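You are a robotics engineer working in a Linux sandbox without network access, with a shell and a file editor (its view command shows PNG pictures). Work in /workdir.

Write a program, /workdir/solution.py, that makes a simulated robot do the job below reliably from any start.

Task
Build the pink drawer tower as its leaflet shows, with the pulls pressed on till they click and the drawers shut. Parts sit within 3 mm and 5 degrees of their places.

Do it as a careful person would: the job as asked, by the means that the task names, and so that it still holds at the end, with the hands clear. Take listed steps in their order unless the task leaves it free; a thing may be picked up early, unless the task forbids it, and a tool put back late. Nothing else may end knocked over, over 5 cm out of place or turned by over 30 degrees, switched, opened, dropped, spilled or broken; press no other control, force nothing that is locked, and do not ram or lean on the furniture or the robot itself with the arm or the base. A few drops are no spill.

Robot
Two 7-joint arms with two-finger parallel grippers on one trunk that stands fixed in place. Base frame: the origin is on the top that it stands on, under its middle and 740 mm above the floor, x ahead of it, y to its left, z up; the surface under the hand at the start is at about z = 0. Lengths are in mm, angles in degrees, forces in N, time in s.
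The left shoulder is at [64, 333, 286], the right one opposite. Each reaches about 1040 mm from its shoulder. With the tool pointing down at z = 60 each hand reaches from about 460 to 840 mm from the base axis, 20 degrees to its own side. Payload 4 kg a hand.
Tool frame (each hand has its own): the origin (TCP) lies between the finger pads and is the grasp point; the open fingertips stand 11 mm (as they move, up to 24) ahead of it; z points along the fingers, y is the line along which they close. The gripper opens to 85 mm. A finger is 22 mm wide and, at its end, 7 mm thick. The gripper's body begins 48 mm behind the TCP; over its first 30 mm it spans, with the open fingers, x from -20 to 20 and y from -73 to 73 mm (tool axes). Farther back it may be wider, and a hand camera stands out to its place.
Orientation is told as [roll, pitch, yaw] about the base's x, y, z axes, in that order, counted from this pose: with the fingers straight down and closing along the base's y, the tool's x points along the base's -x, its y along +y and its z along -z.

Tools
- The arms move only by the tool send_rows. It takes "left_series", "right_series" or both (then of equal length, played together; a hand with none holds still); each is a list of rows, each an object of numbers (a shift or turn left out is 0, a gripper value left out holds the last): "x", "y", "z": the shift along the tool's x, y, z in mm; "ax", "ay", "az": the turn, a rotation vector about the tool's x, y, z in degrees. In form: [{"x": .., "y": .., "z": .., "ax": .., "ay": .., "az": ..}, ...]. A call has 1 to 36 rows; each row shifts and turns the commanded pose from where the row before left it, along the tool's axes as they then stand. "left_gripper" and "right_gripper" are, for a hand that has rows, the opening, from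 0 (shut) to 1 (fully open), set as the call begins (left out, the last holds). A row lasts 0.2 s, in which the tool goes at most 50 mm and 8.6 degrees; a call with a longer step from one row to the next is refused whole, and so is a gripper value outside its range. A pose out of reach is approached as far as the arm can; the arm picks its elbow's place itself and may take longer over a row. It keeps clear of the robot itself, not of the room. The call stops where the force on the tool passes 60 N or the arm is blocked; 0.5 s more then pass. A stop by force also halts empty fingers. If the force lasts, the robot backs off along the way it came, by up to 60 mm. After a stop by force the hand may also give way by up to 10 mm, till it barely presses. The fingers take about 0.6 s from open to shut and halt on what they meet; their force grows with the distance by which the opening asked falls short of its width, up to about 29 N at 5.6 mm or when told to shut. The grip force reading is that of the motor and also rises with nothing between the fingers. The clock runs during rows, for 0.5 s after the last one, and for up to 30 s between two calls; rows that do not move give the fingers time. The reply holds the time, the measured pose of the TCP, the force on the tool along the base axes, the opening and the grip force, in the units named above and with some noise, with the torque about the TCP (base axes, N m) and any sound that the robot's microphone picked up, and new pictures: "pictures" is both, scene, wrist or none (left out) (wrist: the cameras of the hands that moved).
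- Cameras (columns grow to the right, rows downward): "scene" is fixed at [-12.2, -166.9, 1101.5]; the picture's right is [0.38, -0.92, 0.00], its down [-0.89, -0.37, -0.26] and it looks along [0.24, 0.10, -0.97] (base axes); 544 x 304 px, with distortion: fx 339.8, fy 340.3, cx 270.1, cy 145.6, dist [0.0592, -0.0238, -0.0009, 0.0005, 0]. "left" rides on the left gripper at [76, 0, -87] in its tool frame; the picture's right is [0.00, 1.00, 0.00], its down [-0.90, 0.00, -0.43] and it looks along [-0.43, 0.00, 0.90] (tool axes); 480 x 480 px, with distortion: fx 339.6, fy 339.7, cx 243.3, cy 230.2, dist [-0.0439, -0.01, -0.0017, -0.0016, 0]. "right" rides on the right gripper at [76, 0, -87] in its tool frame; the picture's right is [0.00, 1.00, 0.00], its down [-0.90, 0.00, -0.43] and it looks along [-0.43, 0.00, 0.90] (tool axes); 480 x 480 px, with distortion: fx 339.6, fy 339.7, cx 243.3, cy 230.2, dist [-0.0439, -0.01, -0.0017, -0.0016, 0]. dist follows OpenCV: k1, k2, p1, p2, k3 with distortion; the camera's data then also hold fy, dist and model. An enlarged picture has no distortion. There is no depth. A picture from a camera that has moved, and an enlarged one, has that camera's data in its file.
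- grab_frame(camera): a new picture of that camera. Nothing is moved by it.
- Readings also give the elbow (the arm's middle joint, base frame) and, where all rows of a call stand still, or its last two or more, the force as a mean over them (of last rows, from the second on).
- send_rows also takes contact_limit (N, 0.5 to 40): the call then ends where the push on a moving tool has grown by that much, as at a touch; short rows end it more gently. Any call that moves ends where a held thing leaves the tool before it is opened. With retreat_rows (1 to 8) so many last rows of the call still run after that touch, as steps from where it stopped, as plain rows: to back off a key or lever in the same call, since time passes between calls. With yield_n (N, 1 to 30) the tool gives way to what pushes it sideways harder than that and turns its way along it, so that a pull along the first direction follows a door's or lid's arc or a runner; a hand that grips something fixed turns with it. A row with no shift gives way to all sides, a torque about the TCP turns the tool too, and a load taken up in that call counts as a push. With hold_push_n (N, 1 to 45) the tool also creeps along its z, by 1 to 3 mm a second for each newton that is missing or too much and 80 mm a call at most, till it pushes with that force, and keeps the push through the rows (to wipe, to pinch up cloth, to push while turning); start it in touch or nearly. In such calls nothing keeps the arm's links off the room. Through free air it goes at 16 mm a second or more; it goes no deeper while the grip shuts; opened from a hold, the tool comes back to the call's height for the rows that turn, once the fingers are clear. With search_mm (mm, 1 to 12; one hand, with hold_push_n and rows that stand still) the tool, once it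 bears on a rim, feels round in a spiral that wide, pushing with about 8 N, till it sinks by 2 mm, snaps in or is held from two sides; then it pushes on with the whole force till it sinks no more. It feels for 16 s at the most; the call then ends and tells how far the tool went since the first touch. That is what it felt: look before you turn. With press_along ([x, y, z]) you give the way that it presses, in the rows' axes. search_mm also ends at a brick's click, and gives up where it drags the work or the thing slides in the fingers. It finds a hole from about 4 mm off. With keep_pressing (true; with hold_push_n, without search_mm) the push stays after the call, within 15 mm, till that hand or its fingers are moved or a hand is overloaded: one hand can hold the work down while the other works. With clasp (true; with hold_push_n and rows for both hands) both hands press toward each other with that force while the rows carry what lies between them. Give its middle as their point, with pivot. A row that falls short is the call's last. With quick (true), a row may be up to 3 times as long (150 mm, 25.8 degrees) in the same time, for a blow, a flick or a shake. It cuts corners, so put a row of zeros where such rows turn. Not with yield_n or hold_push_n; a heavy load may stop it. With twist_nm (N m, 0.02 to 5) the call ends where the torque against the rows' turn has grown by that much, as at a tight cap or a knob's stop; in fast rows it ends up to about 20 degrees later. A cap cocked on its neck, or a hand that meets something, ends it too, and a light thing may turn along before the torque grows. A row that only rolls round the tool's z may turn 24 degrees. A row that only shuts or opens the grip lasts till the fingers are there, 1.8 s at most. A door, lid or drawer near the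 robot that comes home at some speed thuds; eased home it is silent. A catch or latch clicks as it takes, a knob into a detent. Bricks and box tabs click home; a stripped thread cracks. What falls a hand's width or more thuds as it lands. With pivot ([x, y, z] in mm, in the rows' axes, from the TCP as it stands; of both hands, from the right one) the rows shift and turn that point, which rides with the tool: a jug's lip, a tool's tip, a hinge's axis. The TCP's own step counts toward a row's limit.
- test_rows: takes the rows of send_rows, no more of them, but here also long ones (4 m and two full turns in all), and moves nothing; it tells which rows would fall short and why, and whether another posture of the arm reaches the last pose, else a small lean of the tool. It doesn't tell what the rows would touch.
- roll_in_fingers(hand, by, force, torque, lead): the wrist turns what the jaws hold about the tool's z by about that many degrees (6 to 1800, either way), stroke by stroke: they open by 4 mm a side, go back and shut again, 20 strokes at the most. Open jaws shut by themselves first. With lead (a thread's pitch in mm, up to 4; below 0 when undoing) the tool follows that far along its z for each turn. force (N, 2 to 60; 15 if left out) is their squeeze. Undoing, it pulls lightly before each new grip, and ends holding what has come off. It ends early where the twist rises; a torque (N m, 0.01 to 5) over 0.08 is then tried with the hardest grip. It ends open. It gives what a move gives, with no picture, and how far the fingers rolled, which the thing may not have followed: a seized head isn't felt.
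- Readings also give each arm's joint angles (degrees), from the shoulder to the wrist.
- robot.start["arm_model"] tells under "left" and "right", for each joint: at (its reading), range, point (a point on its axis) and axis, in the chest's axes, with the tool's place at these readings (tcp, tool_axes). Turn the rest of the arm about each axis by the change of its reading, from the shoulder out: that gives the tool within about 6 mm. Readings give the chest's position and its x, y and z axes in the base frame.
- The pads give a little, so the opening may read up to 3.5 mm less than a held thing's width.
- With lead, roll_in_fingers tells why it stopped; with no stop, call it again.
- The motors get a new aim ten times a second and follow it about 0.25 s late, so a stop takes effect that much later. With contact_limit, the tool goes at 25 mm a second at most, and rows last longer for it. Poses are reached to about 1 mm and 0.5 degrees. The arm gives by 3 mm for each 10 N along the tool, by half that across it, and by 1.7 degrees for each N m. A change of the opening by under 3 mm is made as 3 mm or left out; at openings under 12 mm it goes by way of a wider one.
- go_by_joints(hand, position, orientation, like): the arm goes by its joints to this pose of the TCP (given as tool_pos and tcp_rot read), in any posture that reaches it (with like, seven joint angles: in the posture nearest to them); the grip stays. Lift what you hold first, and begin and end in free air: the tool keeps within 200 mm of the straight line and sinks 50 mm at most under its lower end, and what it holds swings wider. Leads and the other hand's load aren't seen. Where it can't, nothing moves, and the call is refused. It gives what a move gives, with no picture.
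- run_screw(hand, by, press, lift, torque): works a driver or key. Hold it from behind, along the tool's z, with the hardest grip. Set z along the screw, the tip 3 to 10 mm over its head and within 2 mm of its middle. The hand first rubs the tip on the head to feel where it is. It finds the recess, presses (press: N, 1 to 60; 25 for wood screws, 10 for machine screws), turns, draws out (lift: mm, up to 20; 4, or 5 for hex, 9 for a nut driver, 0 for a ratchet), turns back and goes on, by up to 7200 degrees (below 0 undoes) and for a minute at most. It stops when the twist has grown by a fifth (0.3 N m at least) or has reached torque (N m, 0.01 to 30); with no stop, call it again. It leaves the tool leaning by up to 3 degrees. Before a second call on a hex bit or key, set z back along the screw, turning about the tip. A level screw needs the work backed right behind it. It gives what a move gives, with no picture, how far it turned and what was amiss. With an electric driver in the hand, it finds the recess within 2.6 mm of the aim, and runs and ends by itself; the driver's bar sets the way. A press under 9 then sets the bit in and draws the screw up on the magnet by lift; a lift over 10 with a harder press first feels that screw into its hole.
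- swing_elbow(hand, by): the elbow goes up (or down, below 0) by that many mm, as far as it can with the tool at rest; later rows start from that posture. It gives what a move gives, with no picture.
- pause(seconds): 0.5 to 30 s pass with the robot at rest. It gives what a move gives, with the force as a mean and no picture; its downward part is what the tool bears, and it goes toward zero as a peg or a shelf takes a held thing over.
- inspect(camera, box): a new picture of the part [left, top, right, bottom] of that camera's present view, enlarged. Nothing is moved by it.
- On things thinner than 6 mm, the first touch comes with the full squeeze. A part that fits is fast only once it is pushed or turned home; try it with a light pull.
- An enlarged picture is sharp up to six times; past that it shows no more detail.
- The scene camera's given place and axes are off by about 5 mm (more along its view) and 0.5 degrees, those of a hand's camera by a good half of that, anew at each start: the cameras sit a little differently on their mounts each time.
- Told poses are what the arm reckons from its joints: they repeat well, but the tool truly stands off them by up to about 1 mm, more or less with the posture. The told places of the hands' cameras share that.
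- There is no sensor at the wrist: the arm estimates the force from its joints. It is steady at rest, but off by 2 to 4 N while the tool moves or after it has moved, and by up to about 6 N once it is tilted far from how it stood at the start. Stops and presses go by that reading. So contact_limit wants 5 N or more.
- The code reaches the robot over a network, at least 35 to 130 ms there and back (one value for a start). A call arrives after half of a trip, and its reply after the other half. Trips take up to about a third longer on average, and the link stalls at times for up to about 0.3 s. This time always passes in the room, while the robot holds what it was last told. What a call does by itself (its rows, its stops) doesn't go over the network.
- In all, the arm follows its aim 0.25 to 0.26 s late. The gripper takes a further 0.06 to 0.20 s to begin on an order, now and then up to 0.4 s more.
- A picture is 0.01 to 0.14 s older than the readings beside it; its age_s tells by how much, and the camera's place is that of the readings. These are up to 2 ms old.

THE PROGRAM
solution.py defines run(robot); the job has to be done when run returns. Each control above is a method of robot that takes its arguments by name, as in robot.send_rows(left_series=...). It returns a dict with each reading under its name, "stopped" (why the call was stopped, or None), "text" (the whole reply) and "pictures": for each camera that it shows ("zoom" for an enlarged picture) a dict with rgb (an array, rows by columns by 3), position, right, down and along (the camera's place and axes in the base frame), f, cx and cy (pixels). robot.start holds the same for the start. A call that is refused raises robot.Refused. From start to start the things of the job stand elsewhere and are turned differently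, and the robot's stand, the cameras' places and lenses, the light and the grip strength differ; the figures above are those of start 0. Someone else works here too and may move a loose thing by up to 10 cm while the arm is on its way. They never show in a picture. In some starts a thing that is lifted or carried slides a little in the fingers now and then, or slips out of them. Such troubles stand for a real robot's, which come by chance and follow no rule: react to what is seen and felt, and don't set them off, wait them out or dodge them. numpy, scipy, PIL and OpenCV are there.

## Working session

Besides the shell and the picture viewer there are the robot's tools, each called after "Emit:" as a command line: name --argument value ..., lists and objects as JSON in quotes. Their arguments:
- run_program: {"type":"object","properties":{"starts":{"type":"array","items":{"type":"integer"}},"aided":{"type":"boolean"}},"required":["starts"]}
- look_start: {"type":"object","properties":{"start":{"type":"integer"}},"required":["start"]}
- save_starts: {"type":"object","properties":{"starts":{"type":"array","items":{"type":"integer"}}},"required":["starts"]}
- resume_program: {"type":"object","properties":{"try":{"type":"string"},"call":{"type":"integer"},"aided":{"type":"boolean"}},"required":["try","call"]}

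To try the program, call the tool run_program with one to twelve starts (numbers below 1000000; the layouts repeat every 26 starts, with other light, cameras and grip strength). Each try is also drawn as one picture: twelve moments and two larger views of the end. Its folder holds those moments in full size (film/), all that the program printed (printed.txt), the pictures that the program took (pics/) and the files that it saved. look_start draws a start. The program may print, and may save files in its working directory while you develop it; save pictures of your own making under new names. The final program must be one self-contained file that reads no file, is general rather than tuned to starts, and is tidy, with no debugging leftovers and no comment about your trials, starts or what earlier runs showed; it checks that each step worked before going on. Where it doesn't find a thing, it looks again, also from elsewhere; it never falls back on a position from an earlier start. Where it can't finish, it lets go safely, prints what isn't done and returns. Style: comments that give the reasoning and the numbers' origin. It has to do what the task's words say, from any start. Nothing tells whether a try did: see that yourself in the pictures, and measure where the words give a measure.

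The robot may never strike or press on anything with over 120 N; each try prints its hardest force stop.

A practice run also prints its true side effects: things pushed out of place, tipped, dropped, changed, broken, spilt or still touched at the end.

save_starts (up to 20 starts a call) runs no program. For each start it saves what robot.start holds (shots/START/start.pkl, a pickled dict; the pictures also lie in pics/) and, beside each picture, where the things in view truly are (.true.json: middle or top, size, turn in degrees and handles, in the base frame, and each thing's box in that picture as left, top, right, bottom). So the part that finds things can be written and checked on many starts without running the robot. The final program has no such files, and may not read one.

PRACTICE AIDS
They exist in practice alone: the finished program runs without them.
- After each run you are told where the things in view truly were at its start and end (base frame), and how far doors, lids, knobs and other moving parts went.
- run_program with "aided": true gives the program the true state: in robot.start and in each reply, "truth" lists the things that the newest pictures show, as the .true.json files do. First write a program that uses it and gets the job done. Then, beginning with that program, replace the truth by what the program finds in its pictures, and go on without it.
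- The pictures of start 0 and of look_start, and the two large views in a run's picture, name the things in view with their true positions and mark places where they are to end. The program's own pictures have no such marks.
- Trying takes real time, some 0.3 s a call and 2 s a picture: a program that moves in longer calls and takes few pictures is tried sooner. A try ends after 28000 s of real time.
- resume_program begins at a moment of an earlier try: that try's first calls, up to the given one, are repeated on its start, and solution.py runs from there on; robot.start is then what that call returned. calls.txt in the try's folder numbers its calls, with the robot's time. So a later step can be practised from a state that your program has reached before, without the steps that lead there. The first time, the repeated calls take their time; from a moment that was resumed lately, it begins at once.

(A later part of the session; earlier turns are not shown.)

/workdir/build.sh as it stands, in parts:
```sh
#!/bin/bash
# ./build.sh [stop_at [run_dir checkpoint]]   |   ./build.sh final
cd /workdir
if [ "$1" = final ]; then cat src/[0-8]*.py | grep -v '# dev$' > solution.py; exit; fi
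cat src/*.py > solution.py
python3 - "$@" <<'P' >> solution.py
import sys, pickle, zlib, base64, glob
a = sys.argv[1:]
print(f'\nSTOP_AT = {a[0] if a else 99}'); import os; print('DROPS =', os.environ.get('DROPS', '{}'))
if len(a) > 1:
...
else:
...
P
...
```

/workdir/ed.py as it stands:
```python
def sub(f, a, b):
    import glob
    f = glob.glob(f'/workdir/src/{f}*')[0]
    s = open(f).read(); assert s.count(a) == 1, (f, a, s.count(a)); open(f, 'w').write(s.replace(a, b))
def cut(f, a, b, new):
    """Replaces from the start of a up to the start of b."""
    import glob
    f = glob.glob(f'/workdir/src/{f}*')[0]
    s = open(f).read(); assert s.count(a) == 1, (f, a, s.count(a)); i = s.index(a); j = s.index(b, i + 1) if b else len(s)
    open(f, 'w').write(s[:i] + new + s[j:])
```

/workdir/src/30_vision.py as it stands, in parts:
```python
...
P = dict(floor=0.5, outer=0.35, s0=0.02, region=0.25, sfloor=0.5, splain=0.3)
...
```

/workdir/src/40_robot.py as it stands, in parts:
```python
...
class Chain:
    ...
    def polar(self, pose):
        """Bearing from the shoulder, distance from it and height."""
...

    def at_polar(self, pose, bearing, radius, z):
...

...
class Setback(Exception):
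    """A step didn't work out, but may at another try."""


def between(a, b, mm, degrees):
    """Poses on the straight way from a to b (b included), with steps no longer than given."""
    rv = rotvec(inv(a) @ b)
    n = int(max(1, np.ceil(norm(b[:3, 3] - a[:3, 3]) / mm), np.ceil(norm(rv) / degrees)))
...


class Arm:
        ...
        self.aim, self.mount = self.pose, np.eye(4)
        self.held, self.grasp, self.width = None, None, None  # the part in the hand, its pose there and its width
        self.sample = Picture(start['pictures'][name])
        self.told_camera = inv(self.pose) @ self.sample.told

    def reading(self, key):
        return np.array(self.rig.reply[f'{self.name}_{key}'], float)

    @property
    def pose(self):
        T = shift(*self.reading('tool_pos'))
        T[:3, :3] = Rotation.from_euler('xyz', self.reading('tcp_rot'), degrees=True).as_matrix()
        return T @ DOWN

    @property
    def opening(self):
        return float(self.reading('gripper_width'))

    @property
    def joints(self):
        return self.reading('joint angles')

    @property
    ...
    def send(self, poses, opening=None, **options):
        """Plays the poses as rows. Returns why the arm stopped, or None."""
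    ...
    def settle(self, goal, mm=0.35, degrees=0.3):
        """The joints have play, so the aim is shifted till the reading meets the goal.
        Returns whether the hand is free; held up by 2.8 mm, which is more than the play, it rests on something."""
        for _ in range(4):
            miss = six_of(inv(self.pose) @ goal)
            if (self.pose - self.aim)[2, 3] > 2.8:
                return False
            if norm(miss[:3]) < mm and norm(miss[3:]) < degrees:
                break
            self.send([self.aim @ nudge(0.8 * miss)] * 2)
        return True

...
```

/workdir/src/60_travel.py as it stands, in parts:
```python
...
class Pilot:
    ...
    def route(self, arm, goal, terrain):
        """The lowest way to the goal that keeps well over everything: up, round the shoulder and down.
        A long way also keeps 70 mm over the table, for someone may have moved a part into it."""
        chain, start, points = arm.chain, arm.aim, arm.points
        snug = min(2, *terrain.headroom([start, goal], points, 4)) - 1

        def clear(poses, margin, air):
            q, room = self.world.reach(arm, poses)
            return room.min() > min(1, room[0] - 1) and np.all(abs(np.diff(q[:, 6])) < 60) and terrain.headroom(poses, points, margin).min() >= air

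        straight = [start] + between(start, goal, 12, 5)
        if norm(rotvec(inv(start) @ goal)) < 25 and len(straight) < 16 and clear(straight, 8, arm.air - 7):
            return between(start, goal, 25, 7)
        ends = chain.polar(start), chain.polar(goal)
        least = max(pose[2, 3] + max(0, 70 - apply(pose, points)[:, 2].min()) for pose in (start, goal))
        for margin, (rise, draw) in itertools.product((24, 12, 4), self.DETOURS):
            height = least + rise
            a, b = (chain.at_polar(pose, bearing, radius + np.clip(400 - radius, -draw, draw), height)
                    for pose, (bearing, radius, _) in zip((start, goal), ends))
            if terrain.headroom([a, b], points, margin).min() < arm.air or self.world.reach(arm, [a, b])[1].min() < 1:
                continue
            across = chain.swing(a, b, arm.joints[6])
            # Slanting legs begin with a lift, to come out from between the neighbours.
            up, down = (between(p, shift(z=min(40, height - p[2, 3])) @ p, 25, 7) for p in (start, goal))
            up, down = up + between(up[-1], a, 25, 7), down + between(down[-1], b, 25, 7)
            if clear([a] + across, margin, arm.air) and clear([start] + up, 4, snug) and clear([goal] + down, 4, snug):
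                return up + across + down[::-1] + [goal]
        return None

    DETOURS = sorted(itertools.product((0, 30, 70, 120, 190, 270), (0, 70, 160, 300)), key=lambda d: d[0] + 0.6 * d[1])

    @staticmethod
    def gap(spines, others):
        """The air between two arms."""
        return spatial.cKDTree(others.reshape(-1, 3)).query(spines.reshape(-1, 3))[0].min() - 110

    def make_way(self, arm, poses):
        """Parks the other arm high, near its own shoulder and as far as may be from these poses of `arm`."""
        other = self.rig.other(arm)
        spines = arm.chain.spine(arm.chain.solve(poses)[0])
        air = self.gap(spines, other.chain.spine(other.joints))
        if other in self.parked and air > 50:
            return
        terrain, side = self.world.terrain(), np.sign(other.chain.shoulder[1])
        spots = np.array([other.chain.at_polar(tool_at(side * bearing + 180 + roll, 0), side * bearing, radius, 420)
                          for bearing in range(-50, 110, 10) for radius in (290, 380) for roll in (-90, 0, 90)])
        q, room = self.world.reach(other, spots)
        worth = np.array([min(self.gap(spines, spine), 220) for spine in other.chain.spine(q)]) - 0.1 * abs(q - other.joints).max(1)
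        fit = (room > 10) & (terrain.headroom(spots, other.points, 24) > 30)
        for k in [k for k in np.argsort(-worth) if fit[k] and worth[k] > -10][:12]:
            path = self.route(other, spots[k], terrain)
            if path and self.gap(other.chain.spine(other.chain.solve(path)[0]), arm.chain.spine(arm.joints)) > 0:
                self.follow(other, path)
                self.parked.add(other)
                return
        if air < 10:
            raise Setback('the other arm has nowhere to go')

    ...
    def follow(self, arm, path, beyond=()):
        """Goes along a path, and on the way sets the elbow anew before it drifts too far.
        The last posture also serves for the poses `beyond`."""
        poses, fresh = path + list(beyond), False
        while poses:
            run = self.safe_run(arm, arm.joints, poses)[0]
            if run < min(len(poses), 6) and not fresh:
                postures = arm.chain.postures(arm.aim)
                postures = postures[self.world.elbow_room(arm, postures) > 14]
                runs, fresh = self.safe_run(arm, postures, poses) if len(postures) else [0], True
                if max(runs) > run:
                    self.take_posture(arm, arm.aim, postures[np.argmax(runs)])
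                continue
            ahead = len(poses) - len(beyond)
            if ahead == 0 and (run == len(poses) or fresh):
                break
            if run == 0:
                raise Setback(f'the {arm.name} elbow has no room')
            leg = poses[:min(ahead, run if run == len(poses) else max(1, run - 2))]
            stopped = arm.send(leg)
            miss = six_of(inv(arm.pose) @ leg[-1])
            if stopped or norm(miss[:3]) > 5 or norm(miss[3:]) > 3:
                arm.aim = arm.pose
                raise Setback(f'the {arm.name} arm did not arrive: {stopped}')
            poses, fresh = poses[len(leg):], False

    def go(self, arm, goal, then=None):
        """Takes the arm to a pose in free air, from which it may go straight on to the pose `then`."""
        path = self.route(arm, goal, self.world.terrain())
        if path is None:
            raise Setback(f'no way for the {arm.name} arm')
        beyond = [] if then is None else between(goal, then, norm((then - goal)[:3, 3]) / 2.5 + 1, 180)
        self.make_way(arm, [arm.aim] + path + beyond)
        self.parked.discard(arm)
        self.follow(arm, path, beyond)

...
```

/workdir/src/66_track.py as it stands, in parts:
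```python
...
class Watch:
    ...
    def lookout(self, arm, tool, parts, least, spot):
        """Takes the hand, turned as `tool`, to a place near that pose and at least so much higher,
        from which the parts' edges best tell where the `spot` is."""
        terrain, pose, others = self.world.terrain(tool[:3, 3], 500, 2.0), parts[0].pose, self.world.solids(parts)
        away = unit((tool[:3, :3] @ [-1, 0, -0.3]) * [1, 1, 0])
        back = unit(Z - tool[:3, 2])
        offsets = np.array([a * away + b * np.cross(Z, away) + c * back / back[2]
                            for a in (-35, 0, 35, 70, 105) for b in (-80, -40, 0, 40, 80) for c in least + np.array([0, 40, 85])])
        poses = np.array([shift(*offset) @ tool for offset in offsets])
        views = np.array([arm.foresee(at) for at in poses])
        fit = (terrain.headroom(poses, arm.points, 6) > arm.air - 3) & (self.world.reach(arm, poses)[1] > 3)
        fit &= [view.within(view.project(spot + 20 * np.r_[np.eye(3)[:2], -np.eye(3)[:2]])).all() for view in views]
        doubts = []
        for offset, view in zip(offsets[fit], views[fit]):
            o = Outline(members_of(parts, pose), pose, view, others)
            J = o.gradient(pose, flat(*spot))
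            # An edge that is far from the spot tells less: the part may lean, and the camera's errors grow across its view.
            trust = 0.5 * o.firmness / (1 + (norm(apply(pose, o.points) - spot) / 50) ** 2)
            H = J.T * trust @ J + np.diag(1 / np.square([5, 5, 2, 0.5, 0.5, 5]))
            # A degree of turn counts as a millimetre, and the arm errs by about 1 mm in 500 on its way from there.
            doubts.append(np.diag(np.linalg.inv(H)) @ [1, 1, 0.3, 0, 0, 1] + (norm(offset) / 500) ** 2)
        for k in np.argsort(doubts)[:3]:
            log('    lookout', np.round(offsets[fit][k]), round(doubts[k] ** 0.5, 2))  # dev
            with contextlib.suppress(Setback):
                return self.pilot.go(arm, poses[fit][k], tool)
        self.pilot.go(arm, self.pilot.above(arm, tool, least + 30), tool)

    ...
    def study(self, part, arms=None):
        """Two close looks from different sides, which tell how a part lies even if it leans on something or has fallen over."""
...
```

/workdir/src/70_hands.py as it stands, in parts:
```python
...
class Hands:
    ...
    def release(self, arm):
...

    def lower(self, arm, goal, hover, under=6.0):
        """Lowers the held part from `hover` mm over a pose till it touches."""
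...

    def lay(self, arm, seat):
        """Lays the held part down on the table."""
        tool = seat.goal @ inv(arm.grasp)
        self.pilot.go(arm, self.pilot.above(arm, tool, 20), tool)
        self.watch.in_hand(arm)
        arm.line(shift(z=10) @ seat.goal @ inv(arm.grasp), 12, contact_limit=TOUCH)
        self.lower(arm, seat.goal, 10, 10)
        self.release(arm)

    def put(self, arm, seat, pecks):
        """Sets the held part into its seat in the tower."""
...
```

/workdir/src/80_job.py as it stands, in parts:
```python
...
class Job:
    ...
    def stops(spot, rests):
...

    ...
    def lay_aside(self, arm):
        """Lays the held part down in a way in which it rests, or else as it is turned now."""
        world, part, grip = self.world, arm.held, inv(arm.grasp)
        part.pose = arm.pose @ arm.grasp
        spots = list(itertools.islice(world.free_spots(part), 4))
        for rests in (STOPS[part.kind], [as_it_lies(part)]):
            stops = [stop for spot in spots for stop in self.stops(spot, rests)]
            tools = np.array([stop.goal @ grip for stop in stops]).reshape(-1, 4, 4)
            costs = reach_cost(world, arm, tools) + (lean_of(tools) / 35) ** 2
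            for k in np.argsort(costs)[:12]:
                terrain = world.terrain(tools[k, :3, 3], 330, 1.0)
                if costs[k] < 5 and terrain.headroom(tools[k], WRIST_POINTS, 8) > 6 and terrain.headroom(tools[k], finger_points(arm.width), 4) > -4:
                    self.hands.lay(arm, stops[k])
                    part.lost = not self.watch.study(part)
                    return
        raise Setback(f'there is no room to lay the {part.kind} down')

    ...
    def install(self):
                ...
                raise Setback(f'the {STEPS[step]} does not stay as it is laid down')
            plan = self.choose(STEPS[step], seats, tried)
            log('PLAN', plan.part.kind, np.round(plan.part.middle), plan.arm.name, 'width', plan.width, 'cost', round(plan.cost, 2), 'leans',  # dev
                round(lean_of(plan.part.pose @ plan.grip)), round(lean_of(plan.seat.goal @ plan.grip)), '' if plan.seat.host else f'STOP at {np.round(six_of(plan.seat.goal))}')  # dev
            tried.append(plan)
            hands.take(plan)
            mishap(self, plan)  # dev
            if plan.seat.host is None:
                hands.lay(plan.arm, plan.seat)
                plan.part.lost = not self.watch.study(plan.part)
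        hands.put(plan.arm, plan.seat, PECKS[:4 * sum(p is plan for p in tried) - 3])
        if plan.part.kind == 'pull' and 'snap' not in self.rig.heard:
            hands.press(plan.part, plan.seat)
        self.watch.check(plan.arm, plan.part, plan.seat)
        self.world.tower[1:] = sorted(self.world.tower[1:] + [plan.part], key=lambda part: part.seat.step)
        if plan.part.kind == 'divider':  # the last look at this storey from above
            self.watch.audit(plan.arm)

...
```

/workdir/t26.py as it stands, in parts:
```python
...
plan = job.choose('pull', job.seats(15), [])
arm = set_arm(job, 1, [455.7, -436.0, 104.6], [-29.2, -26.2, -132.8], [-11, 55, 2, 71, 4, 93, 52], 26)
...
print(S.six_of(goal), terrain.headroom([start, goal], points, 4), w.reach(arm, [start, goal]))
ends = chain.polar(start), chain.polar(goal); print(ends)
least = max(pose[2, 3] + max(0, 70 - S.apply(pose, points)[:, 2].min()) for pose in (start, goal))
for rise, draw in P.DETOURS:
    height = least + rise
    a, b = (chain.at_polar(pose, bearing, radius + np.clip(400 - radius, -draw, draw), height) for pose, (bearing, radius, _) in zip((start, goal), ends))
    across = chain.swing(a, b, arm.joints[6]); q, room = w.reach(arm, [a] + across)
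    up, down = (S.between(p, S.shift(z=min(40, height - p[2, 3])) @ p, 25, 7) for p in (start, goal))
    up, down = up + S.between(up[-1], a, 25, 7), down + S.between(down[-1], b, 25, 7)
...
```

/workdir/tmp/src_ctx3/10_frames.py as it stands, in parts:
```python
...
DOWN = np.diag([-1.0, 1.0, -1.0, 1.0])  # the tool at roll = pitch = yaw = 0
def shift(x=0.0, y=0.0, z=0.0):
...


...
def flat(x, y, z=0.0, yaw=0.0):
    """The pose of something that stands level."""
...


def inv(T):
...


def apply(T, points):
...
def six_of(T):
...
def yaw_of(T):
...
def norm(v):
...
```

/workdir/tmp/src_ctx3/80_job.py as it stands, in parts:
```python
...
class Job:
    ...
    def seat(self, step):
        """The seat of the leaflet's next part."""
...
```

```bash
cd /workdir && cat > e6.py <<'E'
from ed import *
sub('40', '''    """A step didn't work out, but may at another try."""
''', '''    """A step didn't work out, but may at another try."""


class NoWay(Setback):
    """An arm can't get somewhere; nothing has been touched."""
''')
sub('40', """        Returns whether the hand is free; held up by 2.8 mm, which is more than the play, it rests on something.\"\"\"
        for _ in range(4):
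            miss = six_of(inv(self.pose) @ goal)
            if (self.pose - self.aim)[2, 3] > 2.8:
                return False
""", """        Returns whether the hand is free; if it stays farther behind than the play allows, it rests on something.\"\"\"
        limit = min((self.pose - self.aim)[2, 3] + 2.2, 4.0)
        for _ in range(4):
            miss = six_of(inv(self.pose) @ goal)
            if (self.pose - self.aim)[2, 3] > limit:
                return False
""")
sub('60', """        ends = chain.polar(start), chain.polar(goal)
        least = max(pose[2, 3] + max(0, 70 - apply(pose, points)[:, 2].min()) for pose in (start, goal))
        for margin, (rise, draw) in itertools.product((24, 12, 4), self.DETOURS):
            height = least + rise
            a, b = (chain.at_polar(pose, bearing, radius + np.clip(400 - radius, -draw, draw), height)
                    for pose, (bearing, radius, _) in zip((start, goal), ends))
""", """        polars = chain.polar(start), chain.polar(goal)
        upright = [flat(*pose[:3, 3], yaw_of(pose @ DOWN)) @ DOWN for pose in (start, goal)]
        for margin, ends, (rise, draw) in itertools.product((24, 12, 4), ((start, goal), upright), self.DETOURS):
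            height = rise + max(pose[2, 3] + max(0, 70 - apply(pose, points)[:, 2].min()) for pose in ends)
            a, b = (chain.at_polar(pose, bearing, radius + np.clip(380 - radius, -draw, draw), height)
                    for pose, (bearing, radius, _) in zip(ends, polars))
""")
sub('60', """        \"\"\"The lowest way to the goal that keeps well over everything: up, round the shoulder and down.
""", """        \"\"\"The lowest way to the goal that keeps well over everything: up, round the shoulder and down, if need be with the hand upright.
""")
sub('60', "raise Setback('the other arm has nowhere to go')", "raise NoWay('the other arm has nowhere to go')")
sub('60', "raise Setback(f'the {arm.name} elbow has no room')", "raise NoWay(f'the {arm.name} elbow has no room')")
sub('60', "raise Setback(f'no way for the {arm.name} arm')", "raise NoWay(f'no way for the {arm.name} arm')")
sub('60', """            stopped = arm.send(leg)
            miss = six_of(inv(arm.pose) @ leg[-1])
            if stopped or norm(miss[:3]) > 5 or norm(miss[3:]) > 3:
                arm.aim = arm.pose
                raise Setback(f'the {arm.name} arm did not arrive: {stopped}')
""", """            stopped = arm.send(leg) or not arm.arrived and arm.send([arm.aim] * 4)
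            if stopped:
                raise Setback(f'the {arm.name} arm was stopped: {stopped}')
            if not arm.arrived:
                arm.aim = arm.pose
                raise NoWay(f'the {arm.name} arm fell short')
""")
sub('40', """    @property
    def camera(self):""", """    @property
    def arrived(self):
        miss = six_of(inv(self.pose) @ self.aim)
        return norm(miss[:3]) < 5 and norm(miss[3:]) < 3

    @property
    def camera(self):""")
sub('60', "with contextlib.suppress(Setback):", "with contextlib.suppress(NoWay):")
sub('66', """            with contextlib.suppress(Setback):
                return self.pilot.go(""", """            with contextlib.suppress(NoWay):
                return self.pilot.go(""")
sub('66', """        with contextlib.suppress(Setback):
            self.lookout(arm, arm.aim""", """        with contextlib.suppress(NoWay):
            self.lookout(arm, arm.aim""")
sub('80', """                    self.hands.lay(arm, stops[k])
                    part.lost = not self.watch.study(part)
                    return
""", """                    with contextlib.suppress(NoWay):
                        return self.hands.lay(arm, stops[k])
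""")
sub('80', """                hands.lay(plan.arm, plan.seat)
                plan.part.lost = not self.watch.study(plan.part)
""", """                hands.lay(plan.arm, plan.seat)
""")
sub('70', """        \"\"\"Lays the held part down on the table.\"\"\"
        tool = seat.goal @ inv(arm.grasp)
""", """        \"\"\"Lays the held part down on the table, and looks how it has come to rest.\"\"\"
        part, tool = arm.held, seat.goal @ inv(arm.grasp)
""")
sub('70', """        self.lower(arm, seat.goal, 10, 10)
        self.release(arm)
""", """        self.lower(arm, seat.goal, 10, 10)
        self.release(arm)
        part.lost = not self.watch.study(part)
""")
E
python3 e6.py && ./build.sh 99 024_start74 17 && cat >> t26.py <<'E'
import time; t = time.time(); path = P.route(arm, goal, terrain); print(path and len(path), time.time() - t)
E
python3 t26.py | tail -1
```

```text
37 0.18129348754882812resume runs/024_start74 call 589
```

Emit:
resume_program --try "024_start74" --call 589

```text
start 74: the program ran to its end; ended at 1447 s after 125 calls; force stops 0; side effects: none; picture: runs/025_start74/film.png
truly, at the start (base frame, mm): tower base middle [288.0, -39.0, 9.0], turned -137.0 degrees; side wall middle [191.0, 85.0, 33.0], turned -99.0 degrees; side wall middle [197.0, 124.0, 33.0], turned -99.0 degrees; tower drawer middle [290.0, -177.0, 15.0], turned -82.0 degrees; drawer divider middle [411.0, -324.0, 17.0], turned -90.0 degrees; tower shelf middle [468.0, 108.0, 9.0], turned 96.0 degrees; side wall middle [203.0, 164.0, 33.0], turned -99.0 degrees; side wall middle [210.0, 203.0, 33.0], turned -99.0 degrees; tower drawer middle [205.0, -302.0, 15.0], turned 73.0 degrees; drawer divider middle [455.0, -324.0, 17.0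], turned -90.0 degrees; tower shelf middle [414.0, 255.0, 9.0], turned -62.0 degrees; side wall middle [216.0, 243.0, 33.0], turned -99.0 degrees; side wall middle [222.0, 282.0, 33.0], turned -99.0 degrees; tower drawer middle [462.0, -168.0, 15.0], turned 8.0 degrees; drawer divider middle [499.0, -324.0, 17.0], turned -90.0 degrees; tower top middle [461.0, -27.0, 8.0], turned -81.0 degrees
truly, at the end (base frame, mm): tower base middle [291.0, -39.0, 9.0], turned -136.0 degrees; side wall middle [323.0, -7.0, 34.0], turned 44.0 degrees; side wall middle [258.0, -70.0, 34.0], turned 44.0 degrees; tower drawer middle [286.0, -33.0, 24.0], turned -136.0 degrees; tower shelf middle [291.0, -38.0, 52.0], turned -136.0 degrees; side wall middle [323.0, -7.0, 76.0], turned 44.0 degrees; side wall middle [259.0, -70.0, 76.0], turned 44.0 degrees; tower drawer middle [286.0, -34.0, 108.0], turned -136.0 degrees; drawer divider middle [291.0, -37.0, 68.0], turned 43.0 degrees; tower shelf middle [291.0, -39.0, 94.0], turned -136.0 degrees; side wall middle [323.0, -7.0, 118.0], turned 44.0 degrees; side wall middle [259.0, -69.0, 118.0], turned 44.0 degrees; tower drawer middle [287.0, -33.0, 66.0], turned -136.0 degrees; drawer divider middle [290.0, -38.0, 110.0], turned 44.0 degrees; tower top middle [291.0, -38.0, 135.0], turned -136.0 degrees; brush cup middle [307.0, -54.0, 156.0], turned -24.0 degrees
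```

```bash
cd /workdir && W=1200 ./sm 025_start74; W=200 ./lg 025_start74 17 17 | head -50
```

```text
17: divider R w3.0 c0.03 se.76 ha.74 to.72 ho.56 v2 ha.73 to.65 ho.75 ch.80 ok to.64 ch.70 ok to.61 ch.71 ok
18: drawer 2 is out by -0.05 top R w18.4 c0.0 se.75 ha.67 to.67 v1 ha.64 ch.71 ok
19: cup R w42 c0.15 se.61 <the fingers missed the cup or have it askew> cup L w42 c0.16 se.00(f019) se.00(f020) an.06(f021) NOTE any -127 -31 [-0.09 -0.01 -1. 55.59] <a cup is not where it was> refound cup [ 327. -278. -0. -0. -0. 88.] -> [ 317. -331. -0. -0. 0. 84.] se.48 an.49 NOTE any 110 111 [-0. -0. 1. -0.17] cup R w42 c0.22 se.50 ha.56 to.63 v-1 ha.51 to.69 ch.56 ok
20: to.65 ho.63 drawer 0 is out by 0.58 to.66 ho.60 drawer 1 is out by 0.27 to.64 ho.63 drawer 2 is out by -1.0
[ 579 0] === checkpoint 17 at call 589
[ 579 0] PLAN divider [ 500. -323. 17.] right width 3.0 cost 0.03 leans 0 0 
[ 580 0] lookout [-80. 35. 70.] 1.53
[ 582 1208] fit f001 see_divider match 0.76 seen 126 doubt [0.26 0.26 0.53 0.2 0.2 0.25]
[ 582 1208] merits [64] moved [-1.5 -0.4 0. -0. -0. -0.3]
[ 588 1220] lookout [-25. -24. 91.] 0.53
[ 594 1227] fit f002 hand_divider match 0.74 seen 54 doubt [1.07 0.36 2.73 0.8 2.29 0.69]
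[ 594 1227] slid [-0.43 -0.34 0.28 0.09 -0.88 0. ]
[ 596 1227] fit f003 tower match 0.72 seen 474 doubt [0.08 0.19 0.3 0.22 0.23 0.11]
[ 596 1227] tower moved [-0.31 -0.76 0.07 0.04 0.03 -0.02]
[ 598 1227] fit f004 host match 0.56 seen 796 doubt [0.07 0.1 0.15 0.1 0.09 0.11]
[ 598 1227] drawer at [ 0.54 -1.28 92.68 0. 0.02 -0.08]
[ 612 1240] . send_ r 12 {'contact_limit': 8.0} [289.5, -38.5, 132.7] [0.0, 0.9, -136.5] lag [1.2 0.4 7.9] F [-1.0, -1.4, 1.4] w 2.4 q [45, 22, -8, 116, 5, 41, -13] {'stopped in row 12 (right hand)': 
[ 612 1240] lowered [ 0.14 -0.11 1.99 -0.12 -0.23 -0.07]
[ 614 1240] fit f005 hand_divider match 0.73 seen 40 doubt [1.67 0.36 2.2 0.99 2.16 0.75]
[ 614 1240] slid [ 0.25 0.21 0.08 0.03 -0. 0.04]
[ 619 1244] lookout [-26. -24. 25.] 0.37
[ 622 1246] fit f006 tower match 0.65 seen 470 doubt [0.07 0.16 0.23 0.21 0.19 0.1 ]
[ 622 1246] tower moved [ 0.04 0.09 -0.08 0. 0.29 -0.1 ]
[ 623 1246] fit f007 host match 0.75 seen 625 doubt [0.08 0.09 0.14 0.1 0.1 0.11]
[ 623 1246] drawer at [ 0.17 -0.95 92.73 0.01 0.02 -0.1 ]
[ 623 1246] fit f008 check_divider match 0.80 seen 128 doubt [0.29 0.84 1.68 1.92 1.84 0.35]
[ 623 1246] CHECK divider [ 0.02 0.06 0.3 -0.01 0.02 -0.38]
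[ 623 1246] lookout [ 27. -29. 25.] 0.76
[ 626 1250] fit f009 tower match 0.64 seen 562 doubt [0.08 0.15 0.27 0.21 0.2 0.11]
[ 626 1250] tower moved [-0.03 -0.14 0.3 0.04 -0.07 -0. ]
[ 627 1250] fit f010 check_wall match 0.70 seen 252 doubt [0.19 0.68 0.89 1.2 0.36 0.16]
[ 627 1250] CHECK wall [-0.43 -0.01 -0.07 0.42 0.88 -0.05]
[ 627 1250] lookout [-51. -48. 25.] 0.95
[ 630 1253] fit f011 tower match 0.61 seen 280 doubt [0.12 0.26 0.7 0.24 0.22 0.19]
[ 630 1253] tower moved [-0.03 -0.24 -0.8 -0.09 -0.39 0.26]
[ 630 1253] fit f012 check_wall match 0.71 seen 239 doubt [0.21 0.78 1.07 1.37 0.42 0.19]
[ 630 1253] CHECK wall [ 0.31 0.37 0.43 0.29 -0.65 -0.11]
```

```bash
cd /workdir && cat > e7.py <<'E'
from ed import *
sub('60', """            height = rise + max(pose[2, 3] + max(0, 70 - apply(pose, points)[:, 2].min()) for pose in ends)
            a, b = (chain.at_polar(pose, bearing, radius + np.clip(380 - radius, -draw, draw), height)
                    for pose, (bearing, radius, _) in zip(ends, polars))
""", """            least = [pose[2, 3] + max(0, 70 - apply(pose, points)[:, 2].min()) for pose in ends]
            a, b = (chain.at_polar(pose, bearing, radius + np.clip(380 - radius, -draw, draw), max(z, min(least) + rise))
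                    for pose, (bearing, radius, _), z in zip(ends, polars, least))
""")
sub('60', """            up, down = (between(p, shift(z=min(40, height - p[2, 3])) @ p, 25, 7) for p in (start, goal))
""", """            up, down = (between(p, shift(z=min(40, (top - p)[2, 3])) @ p, 25, 7) for p, top in ((start, a), (goal, b)))
""")
sub('60', "(0, 30, 70, 120, 190, 270)", "(0, 30, 70, 120, 180, 250, 330, 420)")
E
python3 e7.py && DROPS='{0: .4, 2: .5, 3: .5, 4: .4, 5: .5}' ./build.sh 7 && python3 t26.py | tail -1
```

```text
37 0.27772045135498047
```

Emit:
run_program --starts '[60,67,70,62]'

```text
start 60: the program ran to its end; ended at 1579 s after 593 calls; force stops 0; side effects: none; picture: runs/026_start60/film.png
truly, at the start (base frame, mm): tower base middle [302.0, -73.0, 9.0], turned -180.0 degrees; side wall middle [234.0, 31.0, 33.0], turned -103.0 degrees; side wall middle [242.0, 70.0, 33.0], turned -103.0 degrees; tower drawer middle [281.0, -190.0, 15.0], turned -86.0 degrees; drawer divider middle [411.0, -324.0, 17.0], turned -90.0 degrees; tower shelf middle [452.0, 129.0, 9.0], turned -64.0 degrees; side wall middle [251.0, 109.0, 33.0], turned -103.0 degrees; side wall middle [260.0, 148.0, 33.0], turned -103.0 degrees; tower drawer middle [85.0, -197.0, 15.0], turned -158.0 degrees; drawer divider middle [455.0, -324.0, 17.0], turned -90.0 degrees; tower shelf middle [554.0, 314.0, 9.0], turned -24.0 degrees; side wall middle [268.0, 187.0, 33.0], turned -103.0 degrees; side wall middle [277.0, 226.0, 33.0], turned -103.0 degrees; tower drawer middle [446.0, -170.0, 15.0], turned -82.0 degrees; drawer divider middle [499.0, -324.0, 17.0], turned -90.0 degrees; tower top middle [431.0, -54.0, 8.0], turned -86.0 degrees
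truly, at the end (base frame, mm): tower base middle [304.0, -76.0, 9.0], turned 179.0 degrees; side wall middle [349.0, -77.0, 34.0], turned -1.0 degrees; side wall middle [259.0, -75.0, 34.0], turned -1.0 degrees; tower drawer middle [420.0, 318.0, 15.0], turned 100.0 degrees; drawer divider middle [304.0, -75.0, 26.0], turned 0.0 degrees; tower shelf middle [304.0, -76.0, 52.0], turned 179.0 degrees; side wall middle [251.0, 109.0, 33.0], turned -103.0 degrees; side wall middle [260.0, 148.0, 33.0], turned -103.0 degrees; tower drawer middle [85.0, -197.0, 15.0], turned -158.0 degrees; drawer divider middle [458.0, -325.0, 17.0], turned -91.0 degrees; tower shelf middle [554.0, 314.0, 9.0], turned -24.0 degrees; side wall middle [268.0, 187.0, 33.0], turned -103.0 degrees; side wall middle [277.0, 226.0, 33.0], turned -103.0 degrees; tower drawer middle [304.0, -69.0, 24.0], turned 179.0 degrees; drawer divider middle [502.0, -325.0, 17.0], turned -91.0 degrees; tower top middle [431.0, -54.0, 8.0], turned -86.0 degrees

start 67: the program ran to its end; ended at 1082 s after 448 calls; force stops 0; side effects: none; picture: runs/026_start67/film.png
truly, at the start (base frame, mm): tower base middle [346.0, 5.0, 9.0], turned -90.0 degrees; side wall middle [287.0, 140.0, 33.0], turned -80.0 degrees; side wall middle [279.0, 179.0, 33.0], turned -80.0 degrees; tower drawer middle [184.0, -95.0, 15.0], turned 150.0 degrees; drawer divider middle [411.0, -274.0, 17.0], turned -90.0 degrees; tower shelf middle [447.0, 169.0, 9.0], turned -87.0 degrees; side wall middle [272.0, 219.0, 33.0], turned -80.0 degrees; side wall middle [265.0, 258.0, 33.0], turned -80.0 degrees; tower drawer middle [243.0, -250.0, 15.0], turned -92.0 degrees; drawer divider middle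 [455.0, -274.0, 17.0], turned -90.0 degrees; tower shelf middle [547.0, 314.0, 9.0], turned 168.0 degrees; side wall middle [258.0, 297.0, 33.0], turned -80.0 degrees; side wall middle [251.0, 337.0, 33.0], turned -80.0 degrees; tower drawer middle [435.0, -150.0, 15.0], turned 2.0 degrees; drawer divider middle [499.0, -274.0, 17.0], turned -90.0 degrees; tower top middle [480.0, -2.0, 8.0], turned -90.0 degrees
truly, at the end (base frame, mm): tower base middle [348.0, 6.0, 9.0], turned -90.0 degrees; side wall middle [348.0, 52.0, 34.0], turned 90.0 degrees; side wall middle [348.0, -38.0, 34.0], turned 90.0 degrees; tower drawer middle [341.0, 7.0, 24.0], turned -90.0 degrees; drawer divider middle [518.0, -182.0, 1.0], turned -51.0 degrees; tower shelf middle [348.0, 7.0, 52.0], turned -90.0 degrees; side wall middle [272.0, 219.0, 33.0], turned -80.0 degrees; side wall middle [265.0, 258.0, 33.0], turned -80.0 degrees; tower drawer middle [242.0, -251.0, 15.0], turned -92.0 degrees; drawer divider middle [347.0, 7.0, 26.0], turned 89.0 degrees; tower shelf middle [547.0, 314.0, 9.0], turned 168.0 degrees; side wall middle [258.0, 297.0, 33.0], turned -80.0 degrees; side wall middle [251.0, 337.0, 33.0], turned -80.0 degrees; tower drawer middle [435.0, -150.0, 15.0], turned 2.0 degrees; drawer divider middle [498.0, -274.0, 17.0], turned -90.0 degrees; tower top middle [480.0, -2.0, 8.0], turned -90.0 degrees

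start 70: the program ran to its end; ended at 7852 s after 2352 calls; force stops 0; side effects: none; picture: runs/026_start70/film.png
truly, at the start (base frame, mm): tower base middle [319.0, 270.0, 9.0], turned -91.0 degrees; side wall middle [210.0, 371.0, 33.0], turned -101.0 degrees; side wall middle [217.0, 410.0, 33.0], turned -101.0 degrees; tower drawer middle [168.0, 132.0, 15.0], turned 53.0 degrees; drawer divider middle [415.0, 0.0, 17.0], turned -99.0 degrees; tower shelf middle [469.0, 357.0, 9.0], turned -96.0 degrees; side wall middle [225.0, 449.0, 33.0], turned -101.0 degrees; side wall middle [232.0, 489.0, 33.0], turned -101.0 degrees; tower drawer middle [165.0, -41.0, 15.0], turned -40.0 degrees; drawer divider middle [459.0, -6.0, 17.0], turned -99.0 degrees; tower shelf middle [434.0, 507.0, 9.0], turned 166.0 degrees; side wall middle [240.0, 528.0, 33.0], turned -101.0 degrees; side wall middle [247.0, 567.0, 33.0], turned -101.0 degrees; tower drawer middle [461.0, 121.0, 15.0], turned -88.0 degrees; drawer divider middle [502.0, -13.0, 17.0], turned -99.0 degrees; tower top middle [458.0, 232.0, 8.0], turned -89.0 degrees
truly, at the end (base frame, mm): tower base middle [319.0, 270.0, 9.0], turned -92.0 degrees; side wall middle [300.0, -69.0, 25.0], turned -121.0 degrees; side wall middle [320.0, 315.0, 34.0], turned -92.0 degrees; tower drawer middle [312.0, 271.0, 24.0], turned -92.0 degrees; drawer divider middle [393.0, 164.0, 1.0], turned 100.0 degrees; tower shelf middle [429.0, 286.0, 38.0], turned -101.0 degrees; side wall middle [318.0, 225.0, 34.0], turned -92.0 degrees; side wall middle [232.0, 489.0, 33.0], turned -101.0 degrees; tower drawer middle [165.0, -41.0, 15.0], turned -40.0 degrees; drawer divider middle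 [318.0, 271.0, 26.0], turned 88.0 degrees; tower shelf middle [434.0, 507.0, 9.0], turned 166.0 degrees; side wall middle [240.0, 528.0, 33.0], turned -101.0 degrees; tower drawer middle [461.0, 121.0, 15.0], turned -87.0 degrees; drawer divider middle [503.0, -13.0, 17.0], turned -99.0 degrees; tower top middle [458.0, 232.0, 8.0], turned -89.0 degrees; brush cup middle [315.0, 115.0, 24.0], turned 1.0 degrees
^
  File "solution.py", line 2500, in build
    self.persist(self.install)
    ~~~~~~~~~~~~^^^^^^^^^^^^^^
  File "solution.py", line 2421, in persist
    raise reason
  File "solution.py", line 2416, in persist
    self.recover()
    ~~~~~~~~~~~~^^
  File "solution.py", line 2407, in recover
    self.watch.refind(part)
    ~~~~~~~~~~~~~~~~~^^^^^^
  File "solution.py", line 2036, in refind
    raise Setback(f'a {part.kind} is nowhere to be seen')
<run_path>.Setback: a shelf is nowhere to be seen

start 62: the program ran to its end; ended at 4114 s after 1392 calls; force stops 0; side effects: none; picture: runs/026_start62/film.png
truly, at the start (base frame, mm): tower base middle [284.0, -25.0, 9.0], turned -83.0 degrees; side wall middle [288.0, 83.0, 33.0], turned -87.0 degrees; side wall middle [286.0, 123.0, 33.0], turned -87.0 degrees; tower drawer middle [209.0, -162.0, 15.0], turned -108.0 degrees; drawer divider middle [409.0, -327.0, 17.0], turned -90.0 degrees; tower shelf middle [453.0, 87.0, 9.0], turned -106.0 degrees; side wall middle [284.0, 163.0, 33.0], turned -87.0 degrees; side wall middle [282.0, 203.0, 33.0], turned -87.0 degrees; tower drawer middle [196.0, -284.0, 15.0], turned -91.0 degrees; drawer divider middle [453.0, -328.0, 17.0], turned -90.0 degrees; tower shelf middle [466.0, 252.0, 9.0], turned -159.0 degrees; side wall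 middle [280.0, 243.0, 33.0], turned -87.0 degrees; side wall middle [277.0, 283.0, 33.0], turned -87.0 degrees; tower drawer middle [430.0, -193.0, 15.0], turned -72.0 degrees; drawer divider middle [497.0, -328.0, 17.0], turned -90.0 degrees; tower top middle [456.0, -60.0, 8.0], turned -92.0 degrees
truly, at the end (base frame, mm): tower base middle [283.0, -25.0, 9.0], turned -83.0 degrees; side wall middle [278.0, 19.0, 34.0], turned 97.0 degrees; side wall middle [289.0, -70.0, 34.0], turned 97.0 degrees; tower drawer middle [240.0, -127.0, 38.0], turned -77.0 degrees; drawer divider middle [432.0, -191.0, 18.0], turned -62.0 degrees; tower shelf middle [284.0, -25.0, 52.0], turned -83.0 degrees; side wall middle [284.0, 163.0, 33.0], turned -87.0 degrees; side wall middle [282.0, 203.0, 33.0], turned -87.0 degrees; tower drawer middle [276.0, -26.0, 24.0], turned -83.0 degrees; drawer divider middle [281.0, -25.0, 26.0], turned 97.0 degrees; tower shelf middle [466.0, 252.0, 9.0], turned -159.0 degrees; side wall middle [279.0, 243.0, 33.0], turned -87.0 degrees; side wall middle [277.0, 283.0, 33.0], turned -87.0 degrees; tower drawer middle [430.0, -193.0, 15.0], turned -72.0 degrees; drawer divider middle [497.0, -328.0, 17.0], turned -90.0 degrees; tower top middle [456.0, -60.0, 8.0], turned -92.0 degrees
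```

```bash
cd /workdir; W=1000 ./sm 026_start60 1; echo; W=900 ./sm 026_start67 1
```

```text
1: wall R w12 c0.17 se.64 NOTE drop wall [282. -3. 70. 0. -0. 116.] <dropped on purpose> refound wall [310. -30. 70. -0. -0. 142.] -> [298. 5. -0. -0. 0. 107.] se.35(f008) an.54 NOTE any 54 192 [0.08 0.12 0.99 7.28] wall R w12 c0.09 se.58 ha.55 to.65 v1 ha.60 to.68 ch.56 ok
2: wall R w12 c0.2 se.64 ha.53 to.63 v0 ha.58 to.71 ch.59 ok
3: drawer L w2.8 c0.17 se.69 NOTE drop drawer [ 316. -151. 101. -0. -0. -126.] <dropped on purpose> NOTE stray (np.float64(0.61), array([ 315., -168., 40., -160., -60., -11.])) se.54 an.44 NOTE any 242 233 [-0.1 -0.12 0.99 10.86] to.00(f025) TM[-9.0,-9.0,-0.7,-6.0] ch.00(f026) CK[-3.0,-3.0,0.0,0.0,0.0,-0.0] to.50 ch.27(f028) CK[2.0,0.3,-0.4,0.4,0.6,-0.5] to.47 ch.35(f030) CK[3.8,0.2,0.2,0.2,0.2,-0.7] se.41 an.21(f032) NOTE any 110 -18 [-0.21 0.93 0.31 81.5 ] <the wall does not sit right> to.55 ch.58 ok wall L w12 c0.11 se.50 <the fingers missed the wall or have it askew> to.60 ch.59 ok wall L w12 c0.1 se.56 <the wall lies otherwise than planned for> to.63 ch.60 ok wall R w12 c1.14 se.48 se.53 an.18(f043) NOTE any 195 -19 [-0.31 0.94 0.13 55.04] ha.54 SLID[-1,0,2,0,-4,0] to.67 v1 ha.64 to.62 ch.62 ok
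3: drawer R w76.0 c2.98 STOP se.66 ha.49 v-0 se.35(f051) <the drawer does not stay as it is laid down> refound drawer [ 412. 317. 41. -136. 114. -16.] -> [415. 316. 0. 0. -0. 100.] se.55 drawer R w2.8 c0.15 se.72 ha.45 to.67 v1 ha.51 to.62 TM[-0.1,1.6,0.2,0.0] ch.66 ok
4: pull R w26.0 c2.32 se.52 NOTE drop pull [ 326. -319. 104. 18. 6. 86.] <dropped on purpose> refound pull [ 353. -238. 101. 13. 5. 115.] -> [ 345. -317. 15. 90. 2. 2.] se.32(f060) an.40 NOTE any 13 31 [ 0.89 -0.45 -0.03 7.26] pull R w26.0 c3.84 STOP se.60 ha.56 v0 se.57 an.51 NOTE any 68 60 [ 0.01 0.47 -0.88 17.32] pull L w26.0 c1.76 se.48 se.51 an.49 NOTE any 58 53 [0.01 0.47 0.88 6.56] !stopped in row 1 (left hand): the held thing left the tool; the comman! <the pull slipped out of the fingers> refound pull [ 445. -195. 28. 0. 47. 173.] -> [ 442. -193. 10. 180. -6. -0.] se.28(f069) an.53 NOTE any 5 63 [0.01 0.47 0.88 7.11] pull L w26.0 c1.76 se.71 ha.46 to.57 ho.52 "heard: snap" v0 ha.81 to.61 ho.62 ch.79 ok
5: divider R w3.0 c0.04 se.61 NOTE drop divider [ 400. -233. 101. -0. -0. 120.] "heard: thud" <dropped on purpose> refound divider [ 362. -148. 101. -1. 0. 150.] -> [ 383. -197. -1. 0. 0. 127.] se.64 to.59 ch.59 ok to.59 ch.57 ok divider R w3.0 c0.06 se.71 ha.66 to.61 ho.55 v-1 ha.76 to.58 ho.62 ch.74 ok to.60 ch.63 ok to.59 ch.00(f096) CK[-3.0,-3.0,0.0,0.0,-0.0,-0.0] to.66 ch.69 ok
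6: drawer 0 is out by 0.02 shelf R w26.5 c0.24 se.60 <the fingers missed the shelf or have it askew> shelf R w19.5 c0.2 se.03(f100) se.04(f101) <a shelf is not where it was> refound shelf [453. 128. 1. -0. -0. -64.] -> [463. 191. 0. 0. 0. -68.] se.51 shelf R w26.5 c0.27 se.65 NOTE drop shelf [ 394. 43. 87. 0. 0. -121.] <dropped on purpose> NOTE stray (np.float64(0.56), array([ 387., 36., 8., -2., -7., -124.])) se.48 to.62 TM[-0.1,0.4,-1.8,-0.1] ch.61 ok to.61 ch.63 ok shelf L w26.5 c0.39 se.55 ha.59 to.61 v0 ha.58 ch.60 ok
7:

1: wall R w12 c0.17 se.68 NOTE drop wall [314. 106. 99. -1. -0. 167.] <dropped on purpose> refound wall [ 325. 90. 99. 1. 1. -164.] -> [315. 107. 8. -0. -0. 174.] se.71 wall R w12 c0.02 se.70 ha.54 to.75 v0 ha.59 to.77 ch.63 ok
2: wall R w12 c0.17 se.66 ha.59 to.70 v0 ha.58 to.68 ch.69 ok
3: drawer L w2.8 c0.1 se.73 NOTE drop drawer [ 259. -44. 99. -0. 1. -154.] <dropped on purpose> refound drawer [ 300. -20. 99. -0. 0. -122.] -> [ 255. -72. 0. -0. 0. -158.] se.53 an.48 NOTE any 361 288 [ 0.07 -0.02 1. -1.54] to.62 ch.59 ok to.60 ch.58 CK[2.0,0.0,-0.2,-0.2,-3.2,-0.1] drawer L w2.8 c0.1 se.69 ha.61 to.65 v4 ha.60 <the drawer does not go in> to.60 ch.62 CK[-1.1,0.3,0.4,0.5,2.0,-0.1] to.67 ch.00(f036) CK[-3.0,-3.0,0.0,0.0,-0.0,-0.0] to.70 TM[0.3,-1.2,1.7,-0.0] ch.70 ok ha.62 SLID[0,0,3,0,-1,0] to.62 v0 ha.59 to.60 ch.61 ok
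4: pull R w26.0 c1.84 se.64 NOTE drop pull [ 403. -207. 106. 25. 22. 151.] <dropped on purpose> refound pull [ 383. -151. 104. -21. -20. -172.] -> [ 378. -240. 8. 15. -35. -129.] se.42 an.44 NOTE any 39 44 [-0.02 0.55 0.83 9.69] pull L w26.0 c1.74 se.40 se.51 an.51 NOTE any 52 58 [0.02 0.46 0.89 1.28] ha.35(f050) to.60 TM[-2.0,-2.0,0.5,-0.0] ho.46 "heard: snap" v-3 ha.51 to.63 TM[-0.1,2.2,0.1,-0.7] ho.60 ch.56 ok
5: divider R w3.0 c0.03 se.75 NOTE drop divider [ 414. -166. 99. 0. 0. 160.] <dropped on purpose> refound divider [ 403. -115. 99. 0. -0. -169.] -> [ 529. -173. 1. 84. -39. -39.] se.44 an.42 NOTE any 44 42 [-0.06 1. 0.08 0.85] divider R w3.0 c0.03 se.80 ha.75 SLID[-1,0,3,0,0,0] to.71 ho.70 v22 ha.65 <the divider does not go in> to.74 ch.70 ok to.67 ch.66 ok ha.76 to.70 ho.69 v-1 ha.71 to.71 ho.70 ch.73 ok to.72 ch.69 ok to.64 ch.61 ok
6: drawer 0 is out by 1.98 to.66 ho.66 drawer 0 is out by 0.79 shelf L w26.5 c0.24 se.58 NOTE drop shelf [413. 97. 102. 0. 0. -88.] <dropped on purpose> NOTE stray (np.float64(0.59), array([382., 94., 31., -24., -28., -76.])) se.51 to.57 TM[0.8,0.4,-2.1,0.2] ch.65 ok shelf R w19.5 c0.81 se.59 ha.61 to.64 TM[0.1,0.0,1.7,-0.2] v2 ha.62 ch.69 ok
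7:
```

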